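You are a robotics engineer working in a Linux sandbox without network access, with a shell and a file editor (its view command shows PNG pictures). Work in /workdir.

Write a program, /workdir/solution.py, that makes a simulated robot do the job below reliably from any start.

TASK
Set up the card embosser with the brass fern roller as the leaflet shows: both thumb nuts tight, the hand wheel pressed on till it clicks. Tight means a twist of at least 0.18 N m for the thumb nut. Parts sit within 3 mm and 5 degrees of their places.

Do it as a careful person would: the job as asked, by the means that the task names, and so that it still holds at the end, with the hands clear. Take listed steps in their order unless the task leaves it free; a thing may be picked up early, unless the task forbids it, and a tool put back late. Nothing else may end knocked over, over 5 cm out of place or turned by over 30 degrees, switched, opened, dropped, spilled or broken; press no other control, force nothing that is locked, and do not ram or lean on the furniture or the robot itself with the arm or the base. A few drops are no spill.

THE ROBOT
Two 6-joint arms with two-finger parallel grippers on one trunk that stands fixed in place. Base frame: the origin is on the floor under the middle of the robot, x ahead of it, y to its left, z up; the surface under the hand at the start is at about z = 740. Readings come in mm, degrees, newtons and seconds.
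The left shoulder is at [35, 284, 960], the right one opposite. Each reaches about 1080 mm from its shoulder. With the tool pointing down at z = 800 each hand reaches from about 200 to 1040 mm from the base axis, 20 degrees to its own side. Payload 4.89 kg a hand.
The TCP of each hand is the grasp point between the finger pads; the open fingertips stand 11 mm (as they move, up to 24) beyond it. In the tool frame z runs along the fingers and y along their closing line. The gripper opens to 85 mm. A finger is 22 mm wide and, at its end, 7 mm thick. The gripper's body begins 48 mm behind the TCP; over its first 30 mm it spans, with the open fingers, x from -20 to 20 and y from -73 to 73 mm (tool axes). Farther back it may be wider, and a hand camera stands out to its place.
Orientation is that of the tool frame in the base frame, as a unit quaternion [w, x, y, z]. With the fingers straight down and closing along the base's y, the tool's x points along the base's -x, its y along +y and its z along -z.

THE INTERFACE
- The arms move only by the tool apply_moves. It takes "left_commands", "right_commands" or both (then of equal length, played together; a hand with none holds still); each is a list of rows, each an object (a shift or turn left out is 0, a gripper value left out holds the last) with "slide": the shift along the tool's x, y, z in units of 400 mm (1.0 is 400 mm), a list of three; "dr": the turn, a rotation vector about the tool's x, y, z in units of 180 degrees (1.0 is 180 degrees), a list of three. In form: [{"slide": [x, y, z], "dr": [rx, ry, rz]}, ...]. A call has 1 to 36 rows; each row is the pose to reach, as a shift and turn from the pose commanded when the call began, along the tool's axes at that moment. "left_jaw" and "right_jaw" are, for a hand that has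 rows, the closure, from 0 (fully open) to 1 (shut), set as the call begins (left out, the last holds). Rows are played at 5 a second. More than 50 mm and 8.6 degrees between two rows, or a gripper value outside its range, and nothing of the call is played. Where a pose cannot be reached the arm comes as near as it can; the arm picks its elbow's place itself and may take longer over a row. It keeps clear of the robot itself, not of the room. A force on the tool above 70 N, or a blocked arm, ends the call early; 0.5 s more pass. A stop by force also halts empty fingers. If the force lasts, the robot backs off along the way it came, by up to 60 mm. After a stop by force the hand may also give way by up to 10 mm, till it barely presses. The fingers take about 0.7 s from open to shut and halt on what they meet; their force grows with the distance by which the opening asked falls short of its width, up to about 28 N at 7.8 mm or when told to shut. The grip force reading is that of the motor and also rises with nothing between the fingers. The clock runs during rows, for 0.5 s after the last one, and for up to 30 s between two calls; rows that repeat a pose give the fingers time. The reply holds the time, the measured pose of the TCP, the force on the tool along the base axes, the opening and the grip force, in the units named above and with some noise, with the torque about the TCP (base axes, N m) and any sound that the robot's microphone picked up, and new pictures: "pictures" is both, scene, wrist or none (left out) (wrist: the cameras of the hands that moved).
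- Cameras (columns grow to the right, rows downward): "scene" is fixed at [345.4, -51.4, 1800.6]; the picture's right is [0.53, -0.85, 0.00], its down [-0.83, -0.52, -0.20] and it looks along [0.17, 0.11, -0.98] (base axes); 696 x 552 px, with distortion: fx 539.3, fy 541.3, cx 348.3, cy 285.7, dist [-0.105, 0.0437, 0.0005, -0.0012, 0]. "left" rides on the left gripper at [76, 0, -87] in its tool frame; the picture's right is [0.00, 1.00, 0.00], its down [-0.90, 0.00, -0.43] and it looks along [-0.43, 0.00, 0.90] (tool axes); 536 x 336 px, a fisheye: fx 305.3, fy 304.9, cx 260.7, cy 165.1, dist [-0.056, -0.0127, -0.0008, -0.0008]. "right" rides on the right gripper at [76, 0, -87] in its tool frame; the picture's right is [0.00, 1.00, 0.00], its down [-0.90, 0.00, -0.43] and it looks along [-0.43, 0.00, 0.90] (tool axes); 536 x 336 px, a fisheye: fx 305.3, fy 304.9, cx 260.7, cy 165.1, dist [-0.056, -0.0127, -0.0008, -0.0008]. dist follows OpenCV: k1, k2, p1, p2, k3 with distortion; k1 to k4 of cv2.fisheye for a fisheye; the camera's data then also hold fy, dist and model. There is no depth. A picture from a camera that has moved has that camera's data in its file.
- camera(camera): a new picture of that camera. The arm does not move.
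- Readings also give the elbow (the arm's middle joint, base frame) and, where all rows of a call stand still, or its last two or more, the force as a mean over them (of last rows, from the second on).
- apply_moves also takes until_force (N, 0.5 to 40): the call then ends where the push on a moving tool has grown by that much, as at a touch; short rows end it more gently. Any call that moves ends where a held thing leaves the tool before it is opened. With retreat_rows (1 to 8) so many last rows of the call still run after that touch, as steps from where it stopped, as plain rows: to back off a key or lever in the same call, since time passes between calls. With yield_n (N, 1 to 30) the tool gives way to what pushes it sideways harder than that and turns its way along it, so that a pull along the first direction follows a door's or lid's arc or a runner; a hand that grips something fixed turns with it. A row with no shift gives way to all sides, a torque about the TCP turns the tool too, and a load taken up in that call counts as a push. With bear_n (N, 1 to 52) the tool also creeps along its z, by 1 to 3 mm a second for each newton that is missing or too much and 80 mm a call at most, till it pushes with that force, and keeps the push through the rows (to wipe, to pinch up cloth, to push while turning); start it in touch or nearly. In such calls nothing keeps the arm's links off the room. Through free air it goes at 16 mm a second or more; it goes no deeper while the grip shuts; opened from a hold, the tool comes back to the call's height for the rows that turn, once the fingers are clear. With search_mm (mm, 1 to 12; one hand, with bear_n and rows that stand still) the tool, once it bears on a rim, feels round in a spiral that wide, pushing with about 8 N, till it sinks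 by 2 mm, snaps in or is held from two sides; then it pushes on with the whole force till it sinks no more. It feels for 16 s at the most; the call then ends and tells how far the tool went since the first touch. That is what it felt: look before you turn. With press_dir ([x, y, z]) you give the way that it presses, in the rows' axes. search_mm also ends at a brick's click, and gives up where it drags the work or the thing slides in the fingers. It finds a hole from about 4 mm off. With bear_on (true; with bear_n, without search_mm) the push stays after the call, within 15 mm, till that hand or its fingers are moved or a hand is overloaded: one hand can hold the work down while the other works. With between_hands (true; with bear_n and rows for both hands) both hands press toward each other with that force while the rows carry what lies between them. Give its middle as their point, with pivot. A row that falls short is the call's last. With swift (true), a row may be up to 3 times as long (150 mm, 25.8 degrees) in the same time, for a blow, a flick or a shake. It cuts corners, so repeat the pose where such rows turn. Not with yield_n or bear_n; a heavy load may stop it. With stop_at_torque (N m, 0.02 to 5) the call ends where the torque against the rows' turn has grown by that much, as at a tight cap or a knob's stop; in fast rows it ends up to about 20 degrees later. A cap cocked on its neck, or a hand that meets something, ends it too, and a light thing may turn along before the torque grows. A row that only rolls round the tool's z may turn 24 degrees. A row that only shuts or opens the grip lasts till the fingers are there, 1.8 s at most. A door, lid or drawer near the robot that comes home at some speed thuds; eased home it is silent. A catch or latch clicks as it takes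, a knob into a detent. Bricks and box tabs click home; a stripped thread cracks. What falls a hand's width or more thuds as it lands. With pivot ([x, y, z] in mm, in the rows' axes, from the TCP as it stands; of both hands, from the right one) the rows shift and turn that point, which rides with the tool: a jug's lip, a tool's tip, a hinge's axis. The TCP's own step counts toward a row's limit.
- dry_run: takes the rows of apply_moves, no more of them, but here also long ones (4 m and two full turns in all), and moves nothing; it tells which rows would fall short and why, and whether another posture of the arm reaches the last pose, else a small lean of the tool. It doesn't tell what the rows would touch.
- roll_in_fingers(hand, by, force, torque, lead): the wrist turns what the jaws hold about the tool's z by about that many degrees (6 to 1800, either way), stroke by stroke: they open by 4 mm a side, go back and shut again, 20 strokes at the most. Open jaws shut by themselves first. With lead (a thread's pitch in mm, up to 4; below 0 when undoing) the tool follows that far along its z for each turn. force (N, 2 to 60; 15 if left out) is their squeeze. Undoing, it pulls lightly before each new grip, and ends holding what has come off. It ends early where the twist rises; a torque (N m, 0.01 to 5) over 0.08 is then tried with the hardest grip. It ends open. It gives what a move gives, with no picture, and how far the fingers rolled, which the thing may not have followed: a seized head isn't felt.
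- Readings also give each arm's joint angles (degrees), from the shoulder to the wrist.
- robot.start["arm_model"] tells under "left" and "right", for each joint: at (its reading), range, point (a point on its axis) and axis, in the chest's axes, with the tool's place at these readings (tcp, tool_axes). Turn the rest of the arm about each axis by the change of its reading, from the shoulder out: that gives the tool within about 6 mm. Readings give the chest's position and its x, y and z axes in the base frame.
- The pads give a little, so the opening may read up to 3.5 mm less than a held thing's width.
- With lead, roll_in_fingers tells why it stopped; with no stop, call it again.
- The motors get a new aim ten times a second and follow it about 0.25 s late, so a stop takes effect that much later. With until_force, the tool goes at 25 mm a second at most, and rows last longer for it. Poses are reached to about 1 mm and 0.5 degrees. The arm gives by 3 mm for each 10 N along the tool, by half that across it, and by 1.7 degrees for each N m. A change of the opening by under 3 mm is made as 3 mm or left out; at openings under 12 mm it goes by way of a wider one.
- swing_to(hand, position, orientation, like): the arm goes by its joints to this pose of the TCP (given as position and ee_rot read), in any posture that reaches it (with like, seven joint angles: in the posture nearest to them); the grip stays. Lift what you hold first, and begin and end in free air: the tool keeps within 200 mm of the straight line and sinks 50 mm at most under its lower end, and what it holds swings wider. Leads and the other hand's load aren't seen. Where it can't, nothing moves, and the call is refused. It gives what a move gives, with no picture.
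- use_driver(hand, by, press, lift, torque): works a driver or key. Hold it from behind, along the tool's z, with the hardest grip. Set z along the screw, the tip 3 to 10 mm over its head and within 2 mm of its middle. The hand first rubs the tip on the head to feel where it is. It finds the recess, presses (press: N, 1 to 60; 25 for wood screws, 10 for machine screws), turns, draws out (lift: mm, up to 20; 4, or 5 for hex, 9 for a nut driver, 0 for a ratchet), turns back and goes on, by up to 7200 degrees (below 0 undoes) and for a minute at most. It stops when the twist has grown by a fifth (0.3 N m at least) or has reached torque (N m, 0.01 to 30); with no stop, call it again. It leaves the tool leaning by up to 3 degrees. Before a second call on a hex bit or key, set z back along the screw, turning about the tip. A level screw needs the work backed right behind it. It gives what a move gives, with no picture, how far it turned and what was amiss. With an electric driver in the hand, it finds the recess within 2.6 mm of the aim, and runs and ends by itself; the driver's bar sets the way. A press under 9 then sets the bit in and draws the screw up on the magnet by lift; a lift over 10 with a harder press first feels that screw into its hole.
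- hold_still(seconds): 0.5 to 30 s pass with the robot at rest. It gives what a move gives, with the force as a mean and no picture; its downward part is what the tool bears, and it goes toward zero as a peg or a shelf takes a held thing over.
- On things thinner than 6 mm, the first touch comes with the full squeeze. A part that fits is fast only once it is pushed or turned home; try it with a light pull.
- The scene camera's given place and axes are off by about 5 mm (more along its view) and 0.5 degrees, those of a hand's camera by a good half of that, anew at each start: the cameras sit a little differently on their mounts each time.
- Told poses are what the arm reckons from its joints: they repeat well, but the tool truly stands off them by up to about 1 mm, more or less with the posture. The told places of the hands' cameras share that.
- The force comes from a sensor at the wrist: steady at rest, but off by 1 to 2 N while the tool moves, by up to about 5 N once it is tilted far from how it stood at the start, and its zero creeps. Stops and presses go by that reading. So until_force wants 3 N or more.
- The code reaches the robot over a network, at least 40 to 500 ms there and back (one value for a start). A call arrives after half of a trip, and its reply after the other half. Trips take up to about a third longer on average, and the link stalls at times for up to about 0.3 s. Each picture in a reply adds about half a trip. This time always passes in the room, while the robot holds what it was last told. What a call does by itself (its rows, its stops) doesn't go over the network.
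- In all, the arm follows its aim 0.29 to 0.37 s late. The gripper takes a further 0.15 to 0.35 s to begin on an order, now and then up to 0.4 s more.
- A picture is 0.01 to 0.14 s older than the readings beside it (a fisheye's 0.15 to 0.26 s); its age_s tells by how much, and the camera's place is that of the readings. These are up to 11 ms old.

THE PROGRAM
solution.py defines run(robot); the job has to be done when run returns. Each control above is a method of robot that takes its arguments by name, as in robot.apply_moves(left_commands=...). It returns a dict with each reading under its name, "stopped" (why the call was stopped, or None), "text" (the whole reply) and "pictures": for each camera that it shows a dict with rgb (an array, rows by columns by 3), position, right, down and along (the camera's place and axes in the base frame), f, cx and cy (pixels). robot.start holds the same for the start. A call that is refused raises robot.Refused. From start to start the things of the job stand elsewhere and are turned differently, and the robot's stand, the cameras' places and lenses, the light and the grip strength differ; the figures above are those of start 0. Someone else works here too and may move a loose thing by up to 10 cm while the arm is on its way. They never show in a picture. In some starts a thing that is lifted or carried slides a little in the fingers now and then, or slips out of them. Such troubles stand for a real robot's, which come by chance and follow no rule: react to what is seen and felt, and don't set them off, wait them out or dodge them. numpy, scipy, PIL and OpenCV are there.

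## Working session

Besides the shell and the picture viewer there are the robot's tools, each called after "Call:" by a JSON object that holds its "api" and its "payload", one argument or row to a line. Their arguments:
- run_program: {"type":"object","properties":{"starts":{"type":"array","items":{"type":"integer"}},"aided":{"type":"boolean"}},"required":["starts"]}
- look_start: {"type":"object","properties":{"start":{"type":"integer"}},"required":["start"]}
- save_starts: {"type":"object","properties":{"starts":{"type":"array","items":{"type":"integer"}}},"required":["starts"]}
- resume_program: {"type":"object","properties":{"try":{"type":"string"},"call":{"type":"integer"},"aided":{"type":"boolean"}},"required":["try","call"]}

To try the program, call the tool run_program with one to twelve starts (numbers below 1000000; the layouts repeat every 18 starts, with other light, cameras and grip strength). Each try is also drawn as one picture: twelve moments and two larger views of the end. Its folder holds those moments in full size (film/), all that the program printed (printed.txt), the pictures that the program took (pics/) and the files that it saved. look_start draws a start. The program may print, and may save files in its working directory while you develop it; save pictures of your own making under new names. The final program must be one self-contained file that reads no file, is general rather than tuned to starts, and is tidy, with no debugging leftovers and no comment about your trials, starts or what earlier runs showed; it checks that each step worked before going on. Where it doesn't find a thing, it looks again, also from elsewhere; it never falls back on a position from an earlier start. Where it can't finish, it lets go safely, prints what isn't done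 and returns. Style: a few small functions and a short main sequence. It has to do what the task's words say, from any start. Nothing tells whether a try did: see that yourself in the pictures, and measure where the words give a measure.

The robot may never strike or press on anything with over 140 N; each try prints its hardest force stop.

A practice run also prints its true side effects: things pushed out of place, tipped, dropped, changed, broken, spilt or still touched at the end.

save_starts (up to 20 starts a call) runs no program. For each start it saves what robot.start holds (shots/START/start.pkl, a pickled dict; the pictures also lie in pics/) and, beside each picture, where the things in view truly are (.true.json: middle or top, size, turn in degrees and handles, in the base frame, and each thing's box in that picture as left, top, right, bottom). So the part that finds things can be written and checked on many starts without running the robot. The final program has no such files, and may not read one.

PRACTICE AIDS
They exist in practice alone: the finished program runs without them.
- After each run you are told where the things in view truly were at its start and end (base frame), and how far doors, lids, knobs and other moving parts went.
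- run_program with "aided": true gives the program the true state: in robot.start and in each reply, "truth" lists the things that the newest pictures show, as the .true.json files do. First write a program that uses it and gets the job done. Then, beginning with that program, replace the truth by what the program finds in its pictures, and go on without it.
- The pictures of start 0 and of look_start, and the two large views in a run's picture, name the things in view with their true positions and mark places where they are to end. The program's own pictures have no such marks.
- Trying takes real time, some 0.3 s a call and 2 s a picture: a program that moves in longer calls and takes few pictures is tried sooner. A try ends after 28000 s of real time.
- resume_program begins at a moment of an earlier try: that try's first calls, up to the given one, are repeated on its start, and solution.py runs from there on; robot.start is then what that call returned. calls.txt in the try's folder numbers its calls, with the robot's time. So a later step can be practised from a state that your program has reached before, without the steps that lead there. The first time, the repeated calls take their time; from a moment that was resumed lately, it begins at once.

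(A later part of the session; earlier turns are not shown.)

```bash
cd /workdir; cat src/e_bench.py src/f_plan.py
```

```text
# ---------------------------------------------------------------- what lies where

class Bench:
    """What is known of the things on the bench."""

    def __init__(self, robot):
        self.hands = [Hand(robot, 'left'), Hand(robot, 'right')]
        self.frame = None
        self.fixed = [TABLE_TOP]    # solids to keep clear of that are no parts
        self.tall = []              # solids that hide what is behind them: the frame and the leaflet
        self.stands = {}            # the cradle and the chock
        self.loose, self.fitted = [], []

    def furnish(self, frame, leaflet=None):
        self.frame, self.tall = frame, placed(FRAME, frame)
        self.fixed = [TABLE_TOP, WALL.at(frame), *self.tall]
        if leaflet is not None:
            self.tall += placed(LEAFLET, leaflet)
            self.fixed += placed(LEAFLET_BULK, leaflet)

    def note_stand(self, part):
        if part.kind in STANDS and abs(part.at[2, 3] - TABLE - part.kind.stand) < 3:
            self.stands[part.kind] = placed(STANDS[part.kind], part.at)

    def parts(self, but=None):
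        return [solid for part in self.loose + self.fitted if part is not but for solid in part.solids]

    def obstacles(self, but=None):
        return [*self.fixed, *chain(*self.stands.values()), *self.parts(but)]

    def covers(self, but=None):
        return self.tall + self.parts(but)

    def shows(self, view, point, but=None):
        """Whether a point is over the bench, with nothing known on the sight line to it."""
        place = carry(inv(self.frame), point)
        return ((place[:2] > BENCH[0]).all() and (place[:2] < BENCH[1]).all() and 0 < place[2] < 170
                and first_crossing(self.covers(but) + view.fingers, view.eye, point)[0] > 1.01)

    def travel(self, hand, goal, width=None):
        """Moves a hand through free air, with the other one out of the way."""
        other = self.hands[self.hands[0] is hand]
        if apart(other.at, other.home) > 30 and goal is not hand.home:
            self.travel(other, other.home)
        hand.play(hand.route(goal, max(hand.width, width or 0), self.obstacles(hand.load)), width)
        if apart(hand.at, goal) > 8:
            raise Trouble(f'the {hand.name} hand was stopped on its way')

    def look_from(self, hand, T):
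        self.travel(hand, T, 85)
        return hand.look()

    def viewpoints(self, hand, target, ways):
        """Of the ways (yaw, lean, distance) to look at a point, the tool poses that are free and in reach."""
        obstacles = self.obstacles()
        for yaw, lean, distance in ways:
            T = backed(aimed(target, yaw, lean) @ pose(turn=turn_of(CAMERA)), distance) @ inv(CAMERA)
            if hand.effort(T) < np.inf and hand.stretch(T) < REACH - 10 and hand.room(T, 85, obstacles) > 15:
                yield T


def find_frame(bench):
    for x, y in ((600, 0), (560, 110), (560, -110), (640, 50)):
        view = bench.look_from(bench.hands[1], aimed((x, y, 1110), lean=-3))
        corners = np.vstack([solid.points for solid in FRAME])
        starts = [T for blob in blobs(view, 'pure green') for T, _ in headings(view, blob, corners, np.eye(4), 60)]
        fits = [fit([view], FRAME, T, (20, 20, 0, 0, 0, 10), (12, 8, 4, 2)) for T in starts]
        frame, score = max(fits, key=lambda f: f[1], default=(None, 0))
        log('frame', score, frame)  #DEV
        if score > 0.45:
            return bench.furnish(frame)
    raise Trouble('the frame is not to be seen')


def find_leaflet(bench, views):
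    """Finds the leaflet that stands behind the frame, so as to keep clear of it. False if it doesn't show."""
    starts = [bench.frame @ pose((x, y, 0)) for x in (85, 115) for y in range(-150, 151, 25)]
    fits = [fit(views, LEAFLET, T, (20, 20, 0, 0, 0, 4), (14, 6, 3), placed(FRAME, bench.frame)) for T in starts]
    leaflet, score = max(fits, key=lambda f: f[1])
    log('leaflet', score, leaflet, sorted(round(f[1], 2) for f in fits)[-4:])  #DEV
    bench.furnish(bench.frame, leaflet)
    return score > 0.4


def calibrate(bench, hand):
    """Looks at the empty frame from several sides to learn its place and how the camera is mounted."""
    views = []
    for yaw, leans, distances in ((-60, (10, 25, 40), (270, 330)), (0, (-15, 0, 15), (300, 350)), (0, (30, 40), (230, 270)),
                                  (50, (0, 15, 30), (220, 260)), (90, (10, 25), (230, 290))):
        ways = product([-hand.side * yaw], leans, distances)
        views += [bench.look_from(hand, T) for T in islice(bench.viewpoints(hand, carry(bench.frame, (0, 0, 70)), ways), 1)]
    hand.frame, score = fit(views, FRAME, bench.frame, (5, 5, 0, 0, 0, 2), (10, 6, 3, 2, 2),
                            mount_spread=(2, 2, 5, 0.3, 0.3, 0.3))
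    log('calibrated', hand.name, len(views), score, hand.frame, hand.mount)  #DEV
    if score < 0.35:
        raise Trouble(f"the {hand.name} camera's pictures of the frame don't agree")


# From where the bench is looked over: the hand, its place in the frame's axes and its yaw.
LOOKOUTS = ((1, -130, -260, 0), (0, -150, 230, 0), (1, -170, 0, 0), (1, 40, -400, 45), (0, 40, 400, -45),
            (1, -40, -160, 80), (0, -40, 160, -80))


def look_round(bench):
    for which, x, y, yaw in LOOKOUTS:
        hand = bench.hands[which]
        yield bench.look_from(hand, hand.drawn_in(aimed(carry(bench.frame, (x, y, 320)), yaw)))


def survey(bench, views):
    """Goes through pictures of the bench till all the parts have been seen well."""
    kinds, seen = [kind for kind, _ in STEPS], []
    for count, view in enumerate(views, 1):
        seen = distinct(seen + [part for kind in set(kinds) for part in resting([view], kind, bench.shows, bench.tall)])
        parts = [part for kind in set(kinds) for part in [p for p in seen if p.kind is kind][:kinds.count(kind)]]
        log('survey', [(p.kind.name, round(p.score, 2), p.at) for p in seen])  #DEV
        if count >= 2 and len(parts) == len(kinds) and min(part.score for part in parts) > 0.45:
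            break
    bench.loose = parts
    for part in parts:
        bench.note_stand(part)


def close_views(bench, part):
    """A hand and its two pictures of a part's place, from near by and from different sides. They show the wheel's faces."""
    covers, points = bench.covers(part), carry(part.at, part.kind.skin)
    spots = []
    for hand in bench.hands:
        for T in bench.viewpoints(hand, part.middle, product(range(-135, 136, 45), (-10, 15, 35, 50), (210, 280, 350))):
            eye = (T @ CAMERA)[:3, 3]
            hidden = np.mean(first_crossing(covers, eye, points) < 1)
            cost = hand.effort(T) + 80 * hidden + norm(eye - part.middle) / 10 + abs(lean_of(T) - 15) + np.random.uniform(0, 6)
            if part.kind is WHEEL:
                cost += 2 * max(30 - abs(angle_between(eye - part.middle, part.at[:3, 1]) - 90), 0)
            spots.append((cost, hand, T, eye - part.middle))
    pairs = [(a[0] + b[0] + abs(angle_between(a[3], b[3]) - 55) / 2, a[1], a[2], b[2])
             for a, b in product(spots, spots) if a[1] is b[1] and angle_between(a[3], b[3]) > 25]
    _, hand, *poses = min(pairs, key=lambda pair: pair[0], default=(0, None))
    return hand, [bench.look_from(hand, T) for T in sorted(poses, key=lambda T: apart(T, hand.at))]


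def recognise(bench, views, part, seat):
    """The part as the pictures show it, or None. It may lie at rest, in its seat, where it was, or anyhow."""
    kind, covers = part.kind, bench.covers(part)

    def shows(view, point):
        return bench.shows(view, point, part)

    def near(hint, reaches=(8, 4, 2), bonus=0):
        at, score = fit(views, kind.solids, hint, (3,) * 6, reaches, covers)
        return Part(kind, at, score + bonus)

    def propped(parts):
        return [Part(kind, p.at, 0.8 * p.score) for p in parts
                if abs(clearance(carry(p.at, kind.corners), bench.obstacles(part))) < 3]

    found = resting(views, kind, shows, covers) + propped([near(part.at)])
    if apart(part.at, seat) < 100:
        seated = way_in(kind, seat, 0 if part.fast else kind.slack / 2)
        found += [near(seated), near(seated, (3, 2), 0.05)]     # a narrow search strays less
    if max((p.score for p in found), default=0) < 0.45:
        found += propped(askew(views, kind, shows, covers))
    others = [other for other in bench.loose + bench.fitted if other is not part and other.kind is kind]
    found = [p for p in distinct(found) if all(norm(p.middle - other.middle) > 15 for other in others)]
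    log('recognise', kind.name, part.at, [(round(p.score, 2), p.at) for p in found])  #DEV
    return max(found, key=lambda p: p.score - norm(p.middle - part.middle) / 500, default=None)


def inspect(bench, part, seat):
    """Looks at a part from near by and notes how it lies. False if it isn't there."""
    for _ in range(3):
        hand, views = close_views(bench, part)
        seen = recognise(bench, views, part, hand.frame @ seat) if views else None
        keep(bench, views, part, seen)  #DEV
        if not seen:
            return False
        as_thought = norm(seen.middle - part.middle) < 40 and part.kind.askance(seen.at, part.at) < 30
        part.at, part.score, part.frame = seen.at, seen.score, hand.frame
        bench.note_stand(part)
        if as_thought:
            break
    return True


def patches(bench, view, part):
    """Places where a picture shows the part's paint, in about its size, on nothing that is known."""
    for blob in blobs(view, part.kind.paint):
        far = view.on_level(middle(blob), TABLE + 10)
        point = view.eye + (far - view.eye) * min(first_crossing(bench.covers(part), view.eye, far, 0)[0] - 0.03, 1)
        if bench.shows(view, point, part) and lay_on(view, blob, part.kind.body, pose(point))[1] > 0.2:
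            yield point


def find(bench, part, seat):
    """Finds a part where it was, or else anywhere on the bench."""
    if inspect(bench, part, seat):
        return
    tried = []
    for view in look_round(bench):
        for point in list(patches(bench, view, part)):
            if sum(norm(point - other) < 30 for other in tried) < 2:
                tried.append(point)
                part.at = pose(point)
                if inspect(bench, part, seat):
                    return
    raise Trouble(f'the {part.kind.name} is not to be seen')


# ---------------------------------------------------------------- choosing hands and grips

LIFT = 40           # how far a part is lifted before it is carried
DROP = 2.5          # how far a part may be let fall where the fingers meet the table first
STAND_OFF = 45      # from this far back the hand comes to a grip
LINE_UP = 12        # this far clear of the embosser a part is lined up with its seat
UNWOUND, WOUND = 145, -120      # a stroke on a nut takes the wrist from one of these rolls to the other


@dataclass(eq=False)
class Plan:
    cost: float
    hand: Hand
    grip: Grip
    start: np.ndarray = None    # the part where it lies, in axes that suit the grip
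    goal: np.ndarray = None     # the part where it is taken to


def by_cost(plans):
    return sorted((plan for plan in plans if plan.cost < np.inf), key=lambda plan: plan.cost)


def from_above(at, grip):
    return lean_of(at @ grip.tool) < MOST_LEAN and carry(at, grip.tips)[:, 2].min() > TABLE + 1.2


def grip_room(hand, at, grip, obstacles):
    """How much room a hand has while it comes to a part that lies so, grips it and lifts it."""
    tool = at @ grip.tool
    stages = [(backed(tool, back), grip.opening) for back in (0, 20, STAND_OFF)]
    stages += [(raised(tool, lift), grip.width) for lift in (0, LIFT / 2, LIFT)]
    if max(hand.effort(T) for T, _ in stages) == np.inf or hand.room(tool, grip.opening, [TABLE_TOP]) < 1:
        return -np.inf
    return min(hand.room(*stage, [s for s in obstacles if s is not TABLE_TOP]) for stage in stages)


def takes(bench, part, choices):
    """The ways in which a hand reaches these grips on a part where it lies, whatever stands round it."""
    starts = [(part.at @ turn, grip) for turn, grip in product(part.kind.turns, choices)]
    return by_cost(Plan(grip.cost + hand.effort(start @ grip.tool), hand, grip, start)
                   for start, grip in starts if from_above(start, grip) for hand in bench.hands)


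def with_room(plans, part, obstacles):
    """Those of the plans that have room to take the part; the less room, the more they cost."""
    for plan in plans:
        room = grip_room(plan.hand, plan.start, plan.grip, obstacles)
        if room > 2.5 and plan.hand.room(plan.start @ plan.grip.tool, plan.grip.opening, part.solids) > 2:
            plan.cost += 2 * max(12 - room, 0)
            yield plan


def skewed(plans, obstacles):
    """The roomiest of the plans, each with the hand turned a little off square to the part in many ways."""
    for plan in sorted(plans, key=lambda plan: grip_room(plan.hand, plan.start, plan.grip, obstacles))[-10:]:
        tips = pose((0, 0, fingertip(plan.grip.width) - 4))
        for turn in box(range(-12, 13, 6), range(-8, 9, 4), range(-16, 17, 8)):
            skew = norm(turn[::2])
            grip = Grip(plan.grip.tool @ tips @ pose(turn=turn) @ inv(tips), plan.grip.width + skew / 8, plan.grip.cost)
            if from_above(plan.start, grip):
                yield Plan(plan.cost + skew, plan.hand, grip, plan.start)


def hemmed_in(bench, part):
    """Whether no hand could take a part where it lies, were the embosser built."""
    obstacles = [*bench.fixed, *chain(*bench.stands.values()), ASSEMBLED.at(bench.frame)]
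    return not any(with_room(takes(bench, part, part.kind.moving), part, obstacles))


def seating(hand, kind, grip, seat, obstacles):
    """How a hand that holds a part so best brings it into its seat. The cost is infinite if it can't."""
    def poses(goal):
        return [way_in(kind, goal, distance) @ grip.tool for distance in (0, kind.entry + LINE_UP)]

    def cost(goal):
        unwound = abs(hand.roll(goal @ grip.tool) - UNWOUND) / 5 if kind is NUT else 0
        return max(map(hand.effort, poses(goal))) + unwound

    goals = [hand.frame @ seat @ turn for turn in kind.turns]
    for plan in by_cost(Plan(cost(goal), hand, grip, goal=goal) for goal in goals if from_above(goal, grip)):
        room = min(hand.room(T, grip.width + 6, obstacles) for T in poses(plan.goal))
        if room > 1.5:
            plan.cost += 3 * max(4 - room, 0)
            return plan
    return Plan(np.inf, hand, grip)


def plan_fitting(bench, part, seat, obstacles, tries=12):
    """The best way to take a part straight to its seat, or None."""
    ending = lru_cache(None)(lambda hand, grip: seating(hand, part.kind, grip, seat, obstacles))
    plans = [Plan(p.cost + ending(p.hand, p.grip).cost, p.hand, p.grip, p.start, ending(p.hand, p.grip).goal)
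             for p in takes(bench, part, part.kind.fitting)]
    return next(iter(by_cost(islice(with_room(by_cost(plans), part, obstacles), tries))), None)


def free_places(bench, part):
    """Places in the open on the bench, the handiest first."""
    others = [s for s in bench.obstacles(part) if s is not TABLE_TOP]
    places = [np.r_[carry(bench.frame, (x, y, 0))[:2], TABLE]
              for x, y in product((-130, -100, -60, -20), range(-340, 341, 40))]
    gaps = [clearance(place[None] + 10 * UP, others, 100) for place in places]
    costs = [norm(place - part.at[:3, 3]) / 8 + norm(place - bench.frame[:3, 3]) / 8 - gap
             for place, gap in zip(places, gaps)]
    return [places[i] for i in np.argsort(costs)[:10] if gaps[i] > 40]


@lru_cache(None)
def laid(kind, rank, grip):
    """How a part in this grip is best laid in the rest of this rank, or None if it can't be."""
    lying = [kind.lying(*kind.rests[rank][:2]) @ turn for turn in kind.turns]
    return min((T for T in lying if from_above(raised(T, TABLE + DROP), grip)
                and carry(T @ grip.tool, hand_skin(round(grip.opening)))[:, 2].min() + DROP > 1),
               default=None, key=lambda T: lean_of(T @ grip.tool))


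def turnings(bench, part, rank, obstacles, skew=False):
    """The ways with room to take a part so that it can be laid in the rest of this rank."""
    ways = takes(bench, part, [grip for grip in part.kind.moving if laid(part.kind, rank, grip) is not None])
    plans = [Plan(way.cost + lean_of(goal @ way.grip.tool) / 2, way.hand, way.grip, way.start, goal)
             for way in (skewed(ways, obstacles) if skew else ways) if (goal := laid(part.kind, rank, way.grip)) is not None]
    return with_room(by_cost(plans), part, obstacles)


def plan_moving(bench, part, seat):
    """A way to lay a part down in the open, in the handiest rest that can be had, so that it can be taken further."""
    kind, obstacles, places = part.kind, bench.obstacles(part), free_places(bench, part)
    others = [solid for solid in obstacles if solid is not TABLE_TOP]

    def leads_on(moved, rank):
        return (plan_fitting(bench, moved, seat, obstacles, 1)
                or any(any(turnings(bench, moved, better, obstacles)) for better in range(rank)))

    for skew, rank in product((False, True), range(len(kind.rests))):
        for plan, place in product(by_cost(islice(turnings(bench, part, rank, obstacles, skew), 12))[:4], places):
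            goals = [pose(place, (0, 0, yaw)) @ plan.goal for yaw in range(0, 360, 30)]
            for goal in sorted(goals, key=lambda goal: plan.hand.effort(goal @ plan.grip.tool)):
                if (grip_room(plan.hand, raised(goal, DROP), plan.grip, obstacles) > 10
                        and clearance(carry(goal, kind.skin), others) >= 20 and leads_on(Part(kind, goal), rank)):
                    return Plan(plan.cost, plan.hand, plan.grip, plan.start, goal)
    raise Trouble(f'no hand can take the {kind.name} where it lies')
```

```bash
cd /workdir; cat src/g_job.py src/z_dev.py; cat build.sh exp.sh dev/ed.py dev/rev.sh; ls dev
```

```text
# ---------------------------------------------------------------- handling the parts

TIGHT, AMPLE = 0.21, 0.28       # N m; the task asks for 0.18
FLATS = 24.8        # a nut reads narrower than this when it is held by its flats
# Where a part is tried, in turn, from the place that the pictures give for its seat.
NUDGES = ((0, 0), (0, 0), (0, 1), (0, -1), (1, 0), (-1, 0), (0, 2), (0, -2))


def let_go(hand, opening, distance=STAND_OFF):
    """Opens the fingers so wide and draws them back."""
    if hand.load:
        hand.load.at, hand.load = hand.at @ hand.hold, None
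    hand.play([hand.at] * 3 + hand.line(hand.at, backed(hand.at, distance), 15), opening)


def close_on(hand, at, grip, opening):
    """Comes down round a part that lies so and grips it."""
    tool = at @ grip.tool
    above = backed(tool, 22)
    hand.play(hand.line(hand.at, above) + hand.line(above, tool, 6) + [tool], until_force=8)
    if apart(hand.at, tool) < 2.5:
        hand.play([hand.at] * 3, 0)
        log('  gripped', inv(tool) @ hand.at, hand.width, hand.reply[hand.name + '_grasp_force'], hand.force)  #DEV
        if abs(hand.width - grip.width) < 3.5:
            return
    let_go(hand, opening)
    raise Trouble('the fingers did not close on the part')


def onto_flats(hand, at, grip, obstacles):
    """Grips a nut anew, turned a little where there is room, till the pads lie on two of its flats. Gives its pose."""
    turns, misfit = np.arange(-22, 23, 2), 0
    for _ in range(3):
        misfit += (26 * np.cos(np.radians(22.5 - abs(turns))) - hand.width) ** 2
        turn = turns[misfit.argmin()]
        if hand.width < FLATS or grip_room(hand, at @ about('z', turn), grip, obstacles) < 3:
            break
        at, turns = at @ about('z', turn), (turns - turn + 22.5) % 45 - 22.5
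        let_go(hand, grip.opening, 22)
        close_on(hand, at, grip, grip.opening)
    return at


def take(bench, part, plan):
    """Takes a last look at a part, grips it and lifts it."""
    hand, grip = plan.hand, plan.grip
    bench.travel(hand, backed(plan.start @ grip.tool, STAND_OFF), grip.opening)
    at, score = fit([hand.look()], part.kind.solids, plan.start, (2, 2, 0.05, 0, 0, 0.5), (8, 4, 2), bench.covers(part))
    log('take', hand.name, part.kind.name, score, inv(plan.start) @ at, 'tool', at @ grip.tool, lean_of(at @ grip.tool))  #DEV
    if score < part.score / 2 or apart(at, plan.start) > 5:
        raise Trouble(f'the {part.kind.name} is no longer where it was')
    close_on(hand, at, grip, grip.opening)
    part.at = onto_flats(hand, at, grip, bench.obstacles(part)) if grip in NUT.fitting else at
    miss = inv(hand.at) @ part.at @ grip.tool
    hand.load, hand.hold = part, pose(miss[:3, 3] * (1, 0, 1), turn_of(miss) * (0, 1, 0)) @ inv(grip.tool)
    hand.go(raised(hand.at, LIFT), step=15)


def check_hold(hand, view):
    """Measures how the part sits in the fingers, in case it has slid."""
    part, held = hand.load, hand.at @ hand.hold
    axes = pose(carry(held, part.kind.body).mean(0), turn_of(hand.at))

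    def fitted(tilt, spread):
        start = axes @ about('y', tilt) @ inv(axes) @ held
        return fit([view], part.kind.solids, start, (2, 0.3, 2, 0, spread, 0), (12, 6, 3, 2), axes=axes)

    level = fitted(0, 0)
    tilted = max((fitted(tilt, 6) for tilt in ((0,) if level[1] > 0.4 else range(-40, 41, 10))), key=lambda f: f[1])
    at, score = tilted if tilted[1] > level[1] + 0.1 else level
    log('  hold', level[1], inv(axes) @ level[0] @ inv(held) @ axes, tilted[1], inv(axes) @ tilted[0] @ inv(held) @ axes)  #DEV
    if score > 0.25:
        hand.hold = inv(hand.at) @ at


def lower(hand, depth):
    """Lowers the held part till it touches, and lets go of it."""
    hand.go(raised(hand.at, -depth), step=5, until_force=4)
    log('  set down', hand.at @ hand.hold, hand.force)  #DEV
    let_go(hand, hand.width + 12)


def put_down(bench, hand, place):
    bench.travel(hand, raised(place, 25) @ inv(hand.hold))
    lower(hand, 29)


def line_up(bench, hand, goal):
    """Brings the held part just short of its seat. Gives the seat as it is seen from there."""
    part = hand.load
    bench.travel(hand, way_in(part.kind, goal, part.kind.entry + LINE_UP) @ inv(hand.hold))
    view = hand.look()
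    check_hold(hand, view)
    blockers = placed(part.kind.solids, hand.at @ hand.hold) + bench.parts(part)
    frame, score = fit([view], FRAME, hand.frame, (0.2, 0.2, 0, 0, 0, 0.05), (3, 2), blockers)
    log('  frame here', score, inv(hand.frame) @ frame)  #DEV
    return frame @ inv(hand.frame) @ goal


def turn_about(hand, axes, angle, step, **options):
    """Turns the hand about the z of the given axes."""
    angles = np.linspace(0, angle, int(abs(angle) / step) + 2)[1:]
    hand.play([axes @ about('z', a) @ inv(axes) @ hand.at for a in (*angles, angle)], **options)


def threaded(hand, stud):
    """Turns the held nut onto its stud, and tries it with a light pull."""
    turn_about(hand, stud, WOUND - hand.roll(hand.at), 8.4, bear_n=4, stop_at_torque=0.1)
    turned = hand.at
    hand.go(raised(turned, 4.5), step=1)
    log('  pulled', hand.at[2, 3] - turned[2, 3], hand.force, inv(stud) @ turned @ hand.hold)  #DEV
    if hand.at[2, 3] > turned[2, 3] + 2:
        return False
    hand.go(raised(hand.at, -3))
    return True


def feed(hand, seat, inward):
    """Moves the held part toward its seat for as long as light touches let it on. Gives the way that is left."""
    kind, goal, short = hand.load.kind, pose(1.5 * inward) @ seat @ inv(hand.hold), np.inf
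    while True:
        if kind is WHEEL and short < kind.entry:    # it has met the end of the shaft
            hand.bear(5, inward, search_mm=3)
        else:
            hand.go(goal, step=4, until_force=6, yield_n=2)
        before, short = short, (seat - hand.at @ hand.hold)[:3, 3] @ inward
        log('  in', inv(seat) @ hand.at @ hand.hold, hand.force)  #DEV
        if short < kind.slack + 2 or short > before - 1:
            return short
        goal = pose((short + 1.5) * inward) @ hand.at


def insert(bench, hand, goal):
    """Brings the held part into its seat by sight and by feel, and lets go of it there."""
    kind = hand.load.kind
    inward = goal[:3, 3] - way_in(kind, goal, 1)[:3, 3]
    for x, y in NUDGES:
        seat = pose((x, 0, y) if kind is WHEEL else (x, y, 0)) @ line_up(bench, hand, goal)
        hand.settle(way_in(kind, seat, kind.entry + 2) @ inv(hand.hold))
        log('  lined up', inv(seat) @ hand.at @ hand.hold, hand.force)  #DEV
        short = feed(hand, seat, inward)
        if short < max(kind.slack + 2, 5) and (kind is not NUT or threaded(hand, seat)):
            return let_go(hand, hand.width + 7)
        hand.go(pose(-inward * (kind.entry + LINE_UP - short)) @ hand.at, step=15)
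    raise Trouble(f'the {kind.name} does not go into its seat')


def fastening(bench, part, seat, choices):
    """The best hand and grip for working on a part in its seat."""
    plans = by_cost(seating(hand, part.kind, grip, seat, bench.obstacles(part)) for hand, grip in product(bench.hands, choices))
    if not plans:
        raise Trouble(f'no hand reaches the {part.kind.name}')
    return plans[0].hand, plans[0].grip, plans[0].goal


def draw_tight(hand, idle):
    """Turns a snug nut on in small steps till the twist is ample or the pads ride off its flats. Gives the twist that it bore."""
    twists, peak = [0], 0
    while len(twists) < 26 and hand.roll(hand.at) > WOUND - 43 and peak < (AMPLE if hand.width < FLATS else TIGHT):
        turn_about(hand, hand.at, 3, 8)
        twists.append(hand.torque[2] - idle)
        peak = np.mean(sorted(twists)[-2:])
        log('    twist', twists[-1], hand.roll(hand.at), hand.width)  #DEV
    return peak


def tighten(bench, nut, seat):
    """Screws a nut down stroke by stroke. Between strokes the fingers pass over the bridge's handle."""
    hand, grip, at = fastening(bench, nut, seat, NUT.fitting)
    bench.travel(hand, backed(at @ grip.tool, 25), 31)
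    for _ in range(10):
        idle = hand.torque[2]
        close_on(hand, raised(at, 1), grip, 31)
        turn_about(hand, hand.at, hand.roll(hand.at) - WOUND, 14, stop_at_torque=0.1)
        log('  stroke', hand.roll(hand.at), inv(at @ grip.tool)[:3] @ hand.at[:, 3], hand.force, hand.torque, hand.width)  #DEV
        nut.fast = bool(hand.stopped) and draw_tight(hand, idle) >= TIGHT
        let_go(hand, 31, 25)
        if nut.fast:
            return
        turn_about(hand, hand.at, -((UNWOUND + 10 - hand.roll(hand.at)) // 45 * 45), 22.6)
        at = at @ about('z', hand.roll(hand.at) - hand.roll(at @ grip.tool))
    raise Trouble('the thumb nut does not get tight')


def press_home(bench, wheel, seat):
    """Presses on the wheel's cap with the fingertips, harder and harder till it clicks."""
    hand, grip, at = fastening(bench, wheel, seat, PRESSING)
    bench.travel(hand, way_in(WHEEL, at, WHEEL.entry + LINE_UP) @ grip.tool, 0)
    hand.go(at @ grip.tool, step=4, until_force=5)
    for force in range(10, 43, 4):
        hand.bear(force, at[:3, 1])
        log('  press', force, inv(at @ grip.tool) @ hand.at, hand.force, hand.heard)  #DEV
        if 'snap' in hand.heard or 'click' in hand.heard:
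            wheel.fast = True
            break
    hand.go(pose(-40 * at[:3, 1]) @ hand.at, step=10)


def recover(bench):
    """After a mishap: puts a held part back or down, and reckons where a lost one has fallen."""
    for hand in bench.hands:
        with suppress(Trouble):
            if hand.load:
                put_down(bench, hand, hand.load.at)
        with suppress(Trouble):
            if hand.load:
                lower(hand, 180)
        if hand.lost:
            part, hand.lost = hand.lost, None
            fall = first_crossing(bench.obstacles(part), part.middle, part.middle - UP)[0]
            part.at = raised(part.at, -max(fall - 10, 0))
            let_go(hand, 30, 30)


# ---------------------------------------------------------------- the job

def persist(bench, step, part, seat):
    """Finds a part and works on it, again and again till the step says that it is done."""
    mishaps = 0
    for _ in range(30):
        try:
            find(bench, part, seat)
            if step(bench, part, seat):
                return
        except Trouble as trouble:
            print(f'Trying again: {trouble}.')
            recover(bench)
            mishaps += 1
            if mishaps == 10:
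                break
    raise Trouble(f'the {part.kind.name} could not be fitted')


def move_clear(bench, part, seat):
    """Lays a part in the open if the embosser, once built, would bar the way to it."""
    if not hemmed_in(bench, part):
        return True
    plan = plan_moving(bench, part, seat)
    take(bench, part, plan)
    put_down(bench, plan.hand, plan.goal)


def in_seat(part, seat):
    kind, goal = part.kind, part.frame @ seat
    off = min(apart(part.at, way_in(kind, goal, short)) for short in np.linspace(0, 0 if part.fast else kind.slack, 7))
    log('in seat?', off, kind.askance(part.at, goal), inv(goal) @ part.at)  #DEV
    return off < 3 and kind.askance(part.at, goal) < 5


def fit_part(bench, part, seat):
    """Takes a part one move nearer to being in its seat, and fast where it has to be. True if it is so already."""
    fasten = {NUT: tighten, WHEEL: press_home}.get(part.kind)
    if not in_seat(part, seat):
        part.fast = False
        fitting = plan_fitting(bench, part, seat, bench.obstacles(part))
        plan = fitting or plan_moving(bench, part, seat)
        take(bench, part, plan)
        (insert if fitting else put_down)(bench, plan.hand, plan.goal)
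    elif fasten and not part.fast:
        fasten(bench, part, seat)
    else:
        return True


def prepare(bench):
    find_frame(bench)
    lookouts = look_round(bench)
    views = list(islice(lookouts, 2))
    if not find_leaflet(bench, views) and not find_leaflet(bench, views + [next(lookouts)]):
        raise Trouble('the leaflet is not to be seen')
    for hand in bench.hands:
        calibrate(bench, hand)
    bench.frame = bench.hands[1].frame
    find_leaflet(bench, views)
    survey(bench, chain(views, lookouts))
    dump(bench)  #DEV


def assemble(bench):
    for part in bench.loose:
        if hemmed_in(bench, part):
            with suppress(Trouble):
                persist(bench, move_clear, part, dict(STEPS)[part.kind])
    for kind, seat in STEPS:
        place = bench.frame @ seat
        part = min((p for p in bench.loose if p.kind is kind), key=lambda p: apart(p.at, place), default=Part(kind, place))
        persist(bench, fit_part, part, seat)
        bench.loose = [p for p in bench.loose if p is not part]
        bench.fitted.append(Part(kind, place))


def run(robot):
    bench = Bench(robot)
    try:
        prepare(bench)
        assemble(bench)
        print('The embosser is set up.')
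    except Trouble as trouble:
        print(f'Stopped: {trouble}. Not fitted:', ', '.join(kind.name for kind, _ in STEPS[len(bench.fitted):]))
    for hand in bench.hands:
        with suppress(Trouble):
            bench.travel(hand, hand.home)


import pickle as _pickle, sys as _sys, time as _time


def _fmt(a):
    if isinstance(a, np.ndarray) and a.shape == (4, 4):
        return '<' + ' '.join(f'{v:.1f}' for v in a[:3, 3]) + ' | ' + ' '.join(f'{v:.1f}' for v in turn_of(a)) + '>'
    if isinstance(a, np.ndarray):
        return '[' + ' '.join(f'{v:.2f}' for v in a.ravel()) + ']'
    if isinstance(a, (list, tuple)):
        return '(' + ', '.join(_fmt(v) for v in a) + ')'
    if isinstance(a, (float, np.floating)):
        return f'{a:.2f}'
    return str(a)


_clock, _count, _live = [0], [0], __name__ != 'solution'
_read = Hand.read


def _timed(self, reply):
    _clock[0] = reply.get('clock', 0)
    _read(self, reply)


Hand.read = _timed


def log(*args):
    if _live or getattr(log, 'on', False):
        _say(f'{_clock[0]:5.0f}', *[_fmt(a) for a in args])


_print = print


def _say(*args, end='\n'):
    _print(*args, end=end, file=open('log.txt', 'a') if _live else _sys.stdout)


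def print(*args):
    _print(f'{_clock[0]:.0f}', *args)
    if _live:
        _say(f'{_clock[0]:5.0f} !!', *args)


def _plain(ss):
    return [s.__dict__ for s in ss]


def _views(views):
    return [({k: v for k, v in view.lens.items()}, view.told[:3, 3].copy(), view.mount.copy(), _plain(view.fingers)) for view in views]


def keep(bench, views, part, seen):
    if _live:
        _count[0] += 1
        name = f'k{_count[0]:03d}_inspect'
        parts = lambda ps: [(p.kind.name, p.at.copy()) for p in ps if p is not part]
        _pickle.dump(dict(views=_views(views), frame=bench.frame, tall=_plain(bench.tall), fixed=_plain(bench.fixed + sum(bench.stands.values(), [])), loose=parts(bench.loose), fitted=parts(bench.fitted),
                          kind=part.kind.name, at=part.at.copy(), seen=seen and (seen.at, seen.score)), open(name + '.pkl', 'wb'))
        _say('   [' + name + ']', end=' ')


def dump(bench):
    if _live:
        _pickle.dump(dict(frame=bench.frame, frames=[h.frame for h in bench.hands], mounts=[h.mount for h in bench.hands], tall=_plain(bench.tall), fixed=_plain(bench.fixed),
                          loose=[(p.kind.name, p.at, p.score) for p in bench.loose], looks=_looks), open('bench.pkl', 'wb'))
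        for p in bench.loose:
            log('part', p.kind.name, p.score, p.at, p.middle)


_looks, _look = [], Hand.look


def _noted(self):
    view = _look(self)
    if len(_looks) < 24:
        _looks.append((self.name, _sys._getframe(2).f_code.co_name, _views([view])[0]))
    return view


Hand.look = _noted
_fit = fit


def fit(views, solids, T, spread, reaches, blockers=(), **options):
    before = _views(views) if 'mount_spread' in options else None
    result = _fit(views, solids, T, spread, reaches, blockers, **options)
    frame = _sys._getframe(1)
    caller = frame.f_code.co_name
    if caller == 'fitted' and spread[4] == 0:
        caller = 'hold'
    if _live and caller in ('take', 'hold', 'line_up', 'calibrate'):
        _count[0] += 1
        name = f'k{_count[0]:03d}_{caller}'
        _pickle.dump(dict(views=before or _views(views), solids=_plain(solids), T=T, spread=spread, reaches=reaches, blockers=_plain(blockers),
                          options=options, result=result), open(name + '.pkl', 'wb'))
        _say('   [' + name + ']', end=' ')
    return result
#!/bin/bash
# build.sh dev|final
cd /workdir/src
if [ "$1" = final ]; then cat [a-y]_*.py | grep -v '#DEV' > ../solution.py; else cat [a-z]_*.py > ../solution.py; fi
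python3 -m py_compile ../solution.py && wc -l ../solution.py
#!/bin/bash
# exp.sh file : dev build with an experiment's run() appended
cd /workdir; cat src/[a-z]_*.py $1 > solution.py; python3 -m py_compile solution.py && wc -l solution.py
def sub(f,a,b):
    s=open('/workdir/src/'+f).read(); assert s.count(a)==1,(f,s.count(a),a); open('/workdir/src/'+f,'w').write(s.replace(a,b))
#!/bin/bash
# rev.sh run : short review of a batch
cd /workdir
for d in runs/$1_start*; do echo "== $d  takes: $(grep -c ' take ' $d/log.txt)  setdowns: $(grep -c 'set down' $d/log.txt) pulled: $(grep pulled $d/log.txt | awk '{printf "%s ", $3}') strokes: $(grep -c ' stroke ' $d/log.txt) snap: $(grep 'press.*snap' $d/log.txt | awk '{printf "%s ", $3}') other sounds: $(grep stopped $d/log.txt | grep -oE '(thud|crack|click)[a-z ]*' | tr '\n' ' ')"
awk '/twist/{a=b; b=$3; w=$5; t=1; next} t{printf "   twist %s %s (%s);", a, b, w; t=0; a=""; b=""} END{print ""}' $d/log.txt
done
python3 dev/stat_in.py roller $1; python3 dev/stat_in.py 'block|bridge' $1; python3 dev/stat_in.py 'nut|wheel' $1
base.py
cal0.py
cam.py
e1.py
e2.py
e3.py
e4.py
e5.py
e6.py
e7.py
e8.py
ed.py
eng.py
exp1.py
exp2.py
exp3.py
exp4.py
exp5.py
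exp6.py
exp7.py
fitframe.py
fitparts.py
frames.json
lay.py
mkstate.py
mont.py
ortho.py
refit.py
rev.sh
solution_old.py
stat_in.py
t_cal.py
t_far.py
t_flip.py
t_flip2.py
t_loop.py
t_map.py
t_mask.py
t_plan.py
t_plan2.py
t_spot.py
t_why.py
t_x.py
truth.py
v1.py
v10.py
v11.py
v12.py
v13.py
v14.py
v15.py
v16.py
v2.py
v3.py
v4.py
v5.py
v6.py
v7.py
v8.py
v9.py
```

```bash
cd /workdir; grep -n "" runs/028_start149/log.txt | sed -n 1,400p | cut -c1-260 | awk 'NR<40 || (NR>0 && 0)'; echo ...; grep -n "stopped" runs/028_start149/log.txt | cut -c1-220 | head -20; ls runs/028_start149 | head -80 | tr '\n' ' '
```

```text
1:    7 frame 0.58 <834.7 -72.0 740.0 | 0.0 0.0 -0.2>
2:   18 leaflet 0.61 <929.4 -60.9 740.0 | 0.0 0.0 0.4> (0.52, 0.53, 0.56, 0.61)
3:   [k001_calibrate]    32 calibrated left 4 0.71 <834.4 -75.8 740.0 | 0.0 0.0 -0.2> <-1.0 -33.1 -116.0 | -0.3 -0.0 -0.1>
4:   [k002_calibrate]    56 calibrated right 5 0.66 <835.1 -75.2 740.0 | 0.0 0.0 0.2> <-0.3 -30.8 -113.3 | 0.1 -0.2 -0.0>
5:   56 leaflet 0.62 <930.9 -60.8 740.0 | 0.0 0.0 0.1> (0.58, 0.60, 0.61, 0.62)
6:   56 survey ((bridge plate, 0.99, <874.8 -359.0 740.0 | 0.0 0.0 6.9>), (thumb nut, 0.90, <699.3 -173.6 740.5 | 0.0 0.0 5.1>), (pressure block, 0.76, <703.2 -423.0 739.8 | 0.0 0.0 20.6>), (hand wheel, 0.75, <1050.4 -339.4 772.0 | 0.0 0.0 178.3>), (pressure b
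7:   56 survey ((bridge plate, 0.99, <874.8 -359.0 740.0 | 0.0 0.0 6.9>), (thumb nut, 0.90, <699.3 -173.6 740.5 | 0.0 0.0 5.1>), (rubber roller, 0.85, <729.6 189.4 772.0 | 0.0 0.0 30.3>), (pressure block, 0.77, <782.1 -273.5 739.8 | 0.0 0.0 47.1>), (pressure b
8:   56 part fern roller 0.68 <791.6 225.3 772.0 | 0.0 0.0 29.4> [791.63 225.25 772.00]
9:   56 part bridge plate 0.99 <874.8 -359.0 740.0 | 0.0 0.0 6.9> [874.81 -359.02 747.95]
10:   56 part thumb nut 0.90 <699.3 -173.6 740.5 | 0.0 0.0 5.1> [699.33 -173.62 747.95]
11:   56 part thumb nut 0.50 <896.7 -71.3 752.9 | 49.6 -93.6 -93.6> [890.56 -67.11 752.90]
12:   56 part pressure block 0.77 <782.1 -273.5 739.8 | 0.0 0.0 47.1> [782.09 -273.47 753.05]
13:   56 part pressure block 0.76 <703.2 -423.0 739.8 | 0.0 0.0 20.6> [703.21 -423.04 753.05]
14:   56 part hand wheel 0.75 <1050.4 -339.4 772.0 | 0.0 0.0 178.3> [1050.44 -336.74 772.00]
15:   56 part rubber roller 0.85 <729.6 189.4 772.0 | 0.0 0.0 30.3> [729.65 189.35 772.00]
16:   73 recognise thumb nut <896.7 -71.3 752.9 | 49.6 -93.6 -93.6> ((0.96, <899.7 -60.1 740.5 | 0.0 0.0 7.8>))
17:   [k003_inspect]    86 recognise thumb nut <899.7 -60.1 740.5 | 0.0 0.0 7.8> ((0.89, <899.6 -59.9 740.5 | 0.0 0.0 -18.7>))
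18:   [k004_inspect]    [k005_take]   120 take right thumb nut 0.92 <-0.1 -0.6 -0.0 | 0.0 0.0 -0.0> tool <898.2 -64.4 774.3 | 18.8 -174.4 -18.6> 12.61
19:  125   gripped <-0.7 -0.4 -2.9 | -0.1 0.0 0.4> 0.00 18.50 [-0.20 -1.30 3.30]
20:  128 !! Trying again: the fingers did not close on the part.
21:  139 recognise thumb nut <899.6 -59.9 740.5 | 0.0 0.0 -18.7> ((0.94, <897.7 -45.8 740.5 | 0.0 0.0 -14.6>))
22:   [k006_inspect]   139 !! Trying again: no hand can take the thumb nut where it lies.
23:  176 recognise thumb nut <897.7 -45.8 740.5 | 0.0 0.0 -14.6> ((0.91, <897.7 -46.9 740.5 | 0.0 0.0 5.6>))
24:   [k007_inspect]   176 !! Trying again: no hand can take the thumb nut where it lies.
25:  214 recognise thumb nut <897.7 -46.9 740.5 | 0.0 0.0 5.6> ((0.92, <897.8 -45.9 740.5 | 0.0 0.0 -39.1>))
26:   [k008_inspect]   214 !! Trying again: no hand can take the thumb nut where it lies.
27:  252 recognise thumb nut <897.8 -45.9 740.5 | 0.0 0.0 -39.1> ((0.95, <898.0 -45.7 740.5 | 0.0 0.0 -0.1>))
28:   [k009_inspect]   252 !! Trying again: no hand can take the thumb nut where it lies.
29:  290 recognise thumb nut <898.0 -45.7 740.5 | 0.0 0.0 -0.1> ((0.92, <897.7 -46.9 740.5 | 0.0 0.0 10.0>))
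30:   [k010_inspect]   290 !! Trying again: no hand can take the thumb nut where it lies.
31:  327 recognise thumb nut <897.7 -46.9 740.5 | 0.0 0.0 10.0> ((0.87, <897.9 -46.9 740.5 | 0.0 0.0 6.5>))
32:   [k011_inspect]   327 !! Trying again: no hand can take the thumb nut where it lies.
33:  365 recognise thumb nut <897.9 -46.9 740.5 | 0.0 0.0 6.5> ((0.93, <897.9 -45.8 740.5 | 0.0 0.0 -13.2>))
34:   [k012_inspect]   365 !! Trying again: no hand can take the thumb nut where it lies.
35:  403 recognise thumb nut <897.9 -45.8 740.5 | 0.0 0.0 -13.2> ((0.90, <897.8 -46.8 740.5 | 0.0 0.0 6.0>))
36:   [k013_inspect]   403 !! Trying again: no hand can take the thumb nut where it lies.
37:  440 recognise thumb nut <897.8 -46.8 740.5 | 0.0 0.0 6.0> ((0.94, <897.9 -46.9 740.5 | 0.0 0.0 2.9>))
38:   [k014_inspect]   479    stopped: stopped in row 19 (left hand): the force on the tool passed its limit at 70 N (the readings are from 
39:  479 !! Trying again: the left hand was stopped on its way.
...
38:   [k014_inspect]   479    stopped: stopped in row 19 (left hand): the force on the tool passed its limit at 70 N (the readings are from 
39:  479 !! Trying again: the left hand was stopped on its way.
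bench.pkl calls.txt film film.png k001_calibrate.pkl k002_calibrate.pkl k003_inspect.pkl k004_inspect.pkl k005_take.pkl k006_inspect.pkl k007_inspect.pkl k008_inspect.pkl k009_inspect.pkl k010_inspect.pkl k011_inspect.pkl k012_inspect.pkl k013_inspect.pkl k014_inspect.pkl k015_inspect.pkl k016_take.pkl k017_hold.pkl k018_line_up.pkl k019_inspect.pkl k020_inspect.pkl k021_take.pkl k022_hold.pkl k023_line_up.pkl k024_inspect.pkl k025_inspect.pkl k026_take.pkl k027_hold.pkl k028_line_up.pkl k029_inspect.pkl k030_inspect.pkl k031_take.pkl k032_hold.pkl k033_line_up.pkl k034_inspect.pkl k035_inspect.pkl k036_take.pkl k037_hold.pkl k038_line_up.pkl k039_inspect.pkl k040_inspect.pkl k041_inspect.pkl k042_inspect.pkl k043_inspect.pkl k044_inspect.pkl k045_inspect.pkl k046_inspect.pkl k047_inspect.pkl k048_inspect.pkl k049_inspect.pkl log.txt pics printed.txt solution.py 
```

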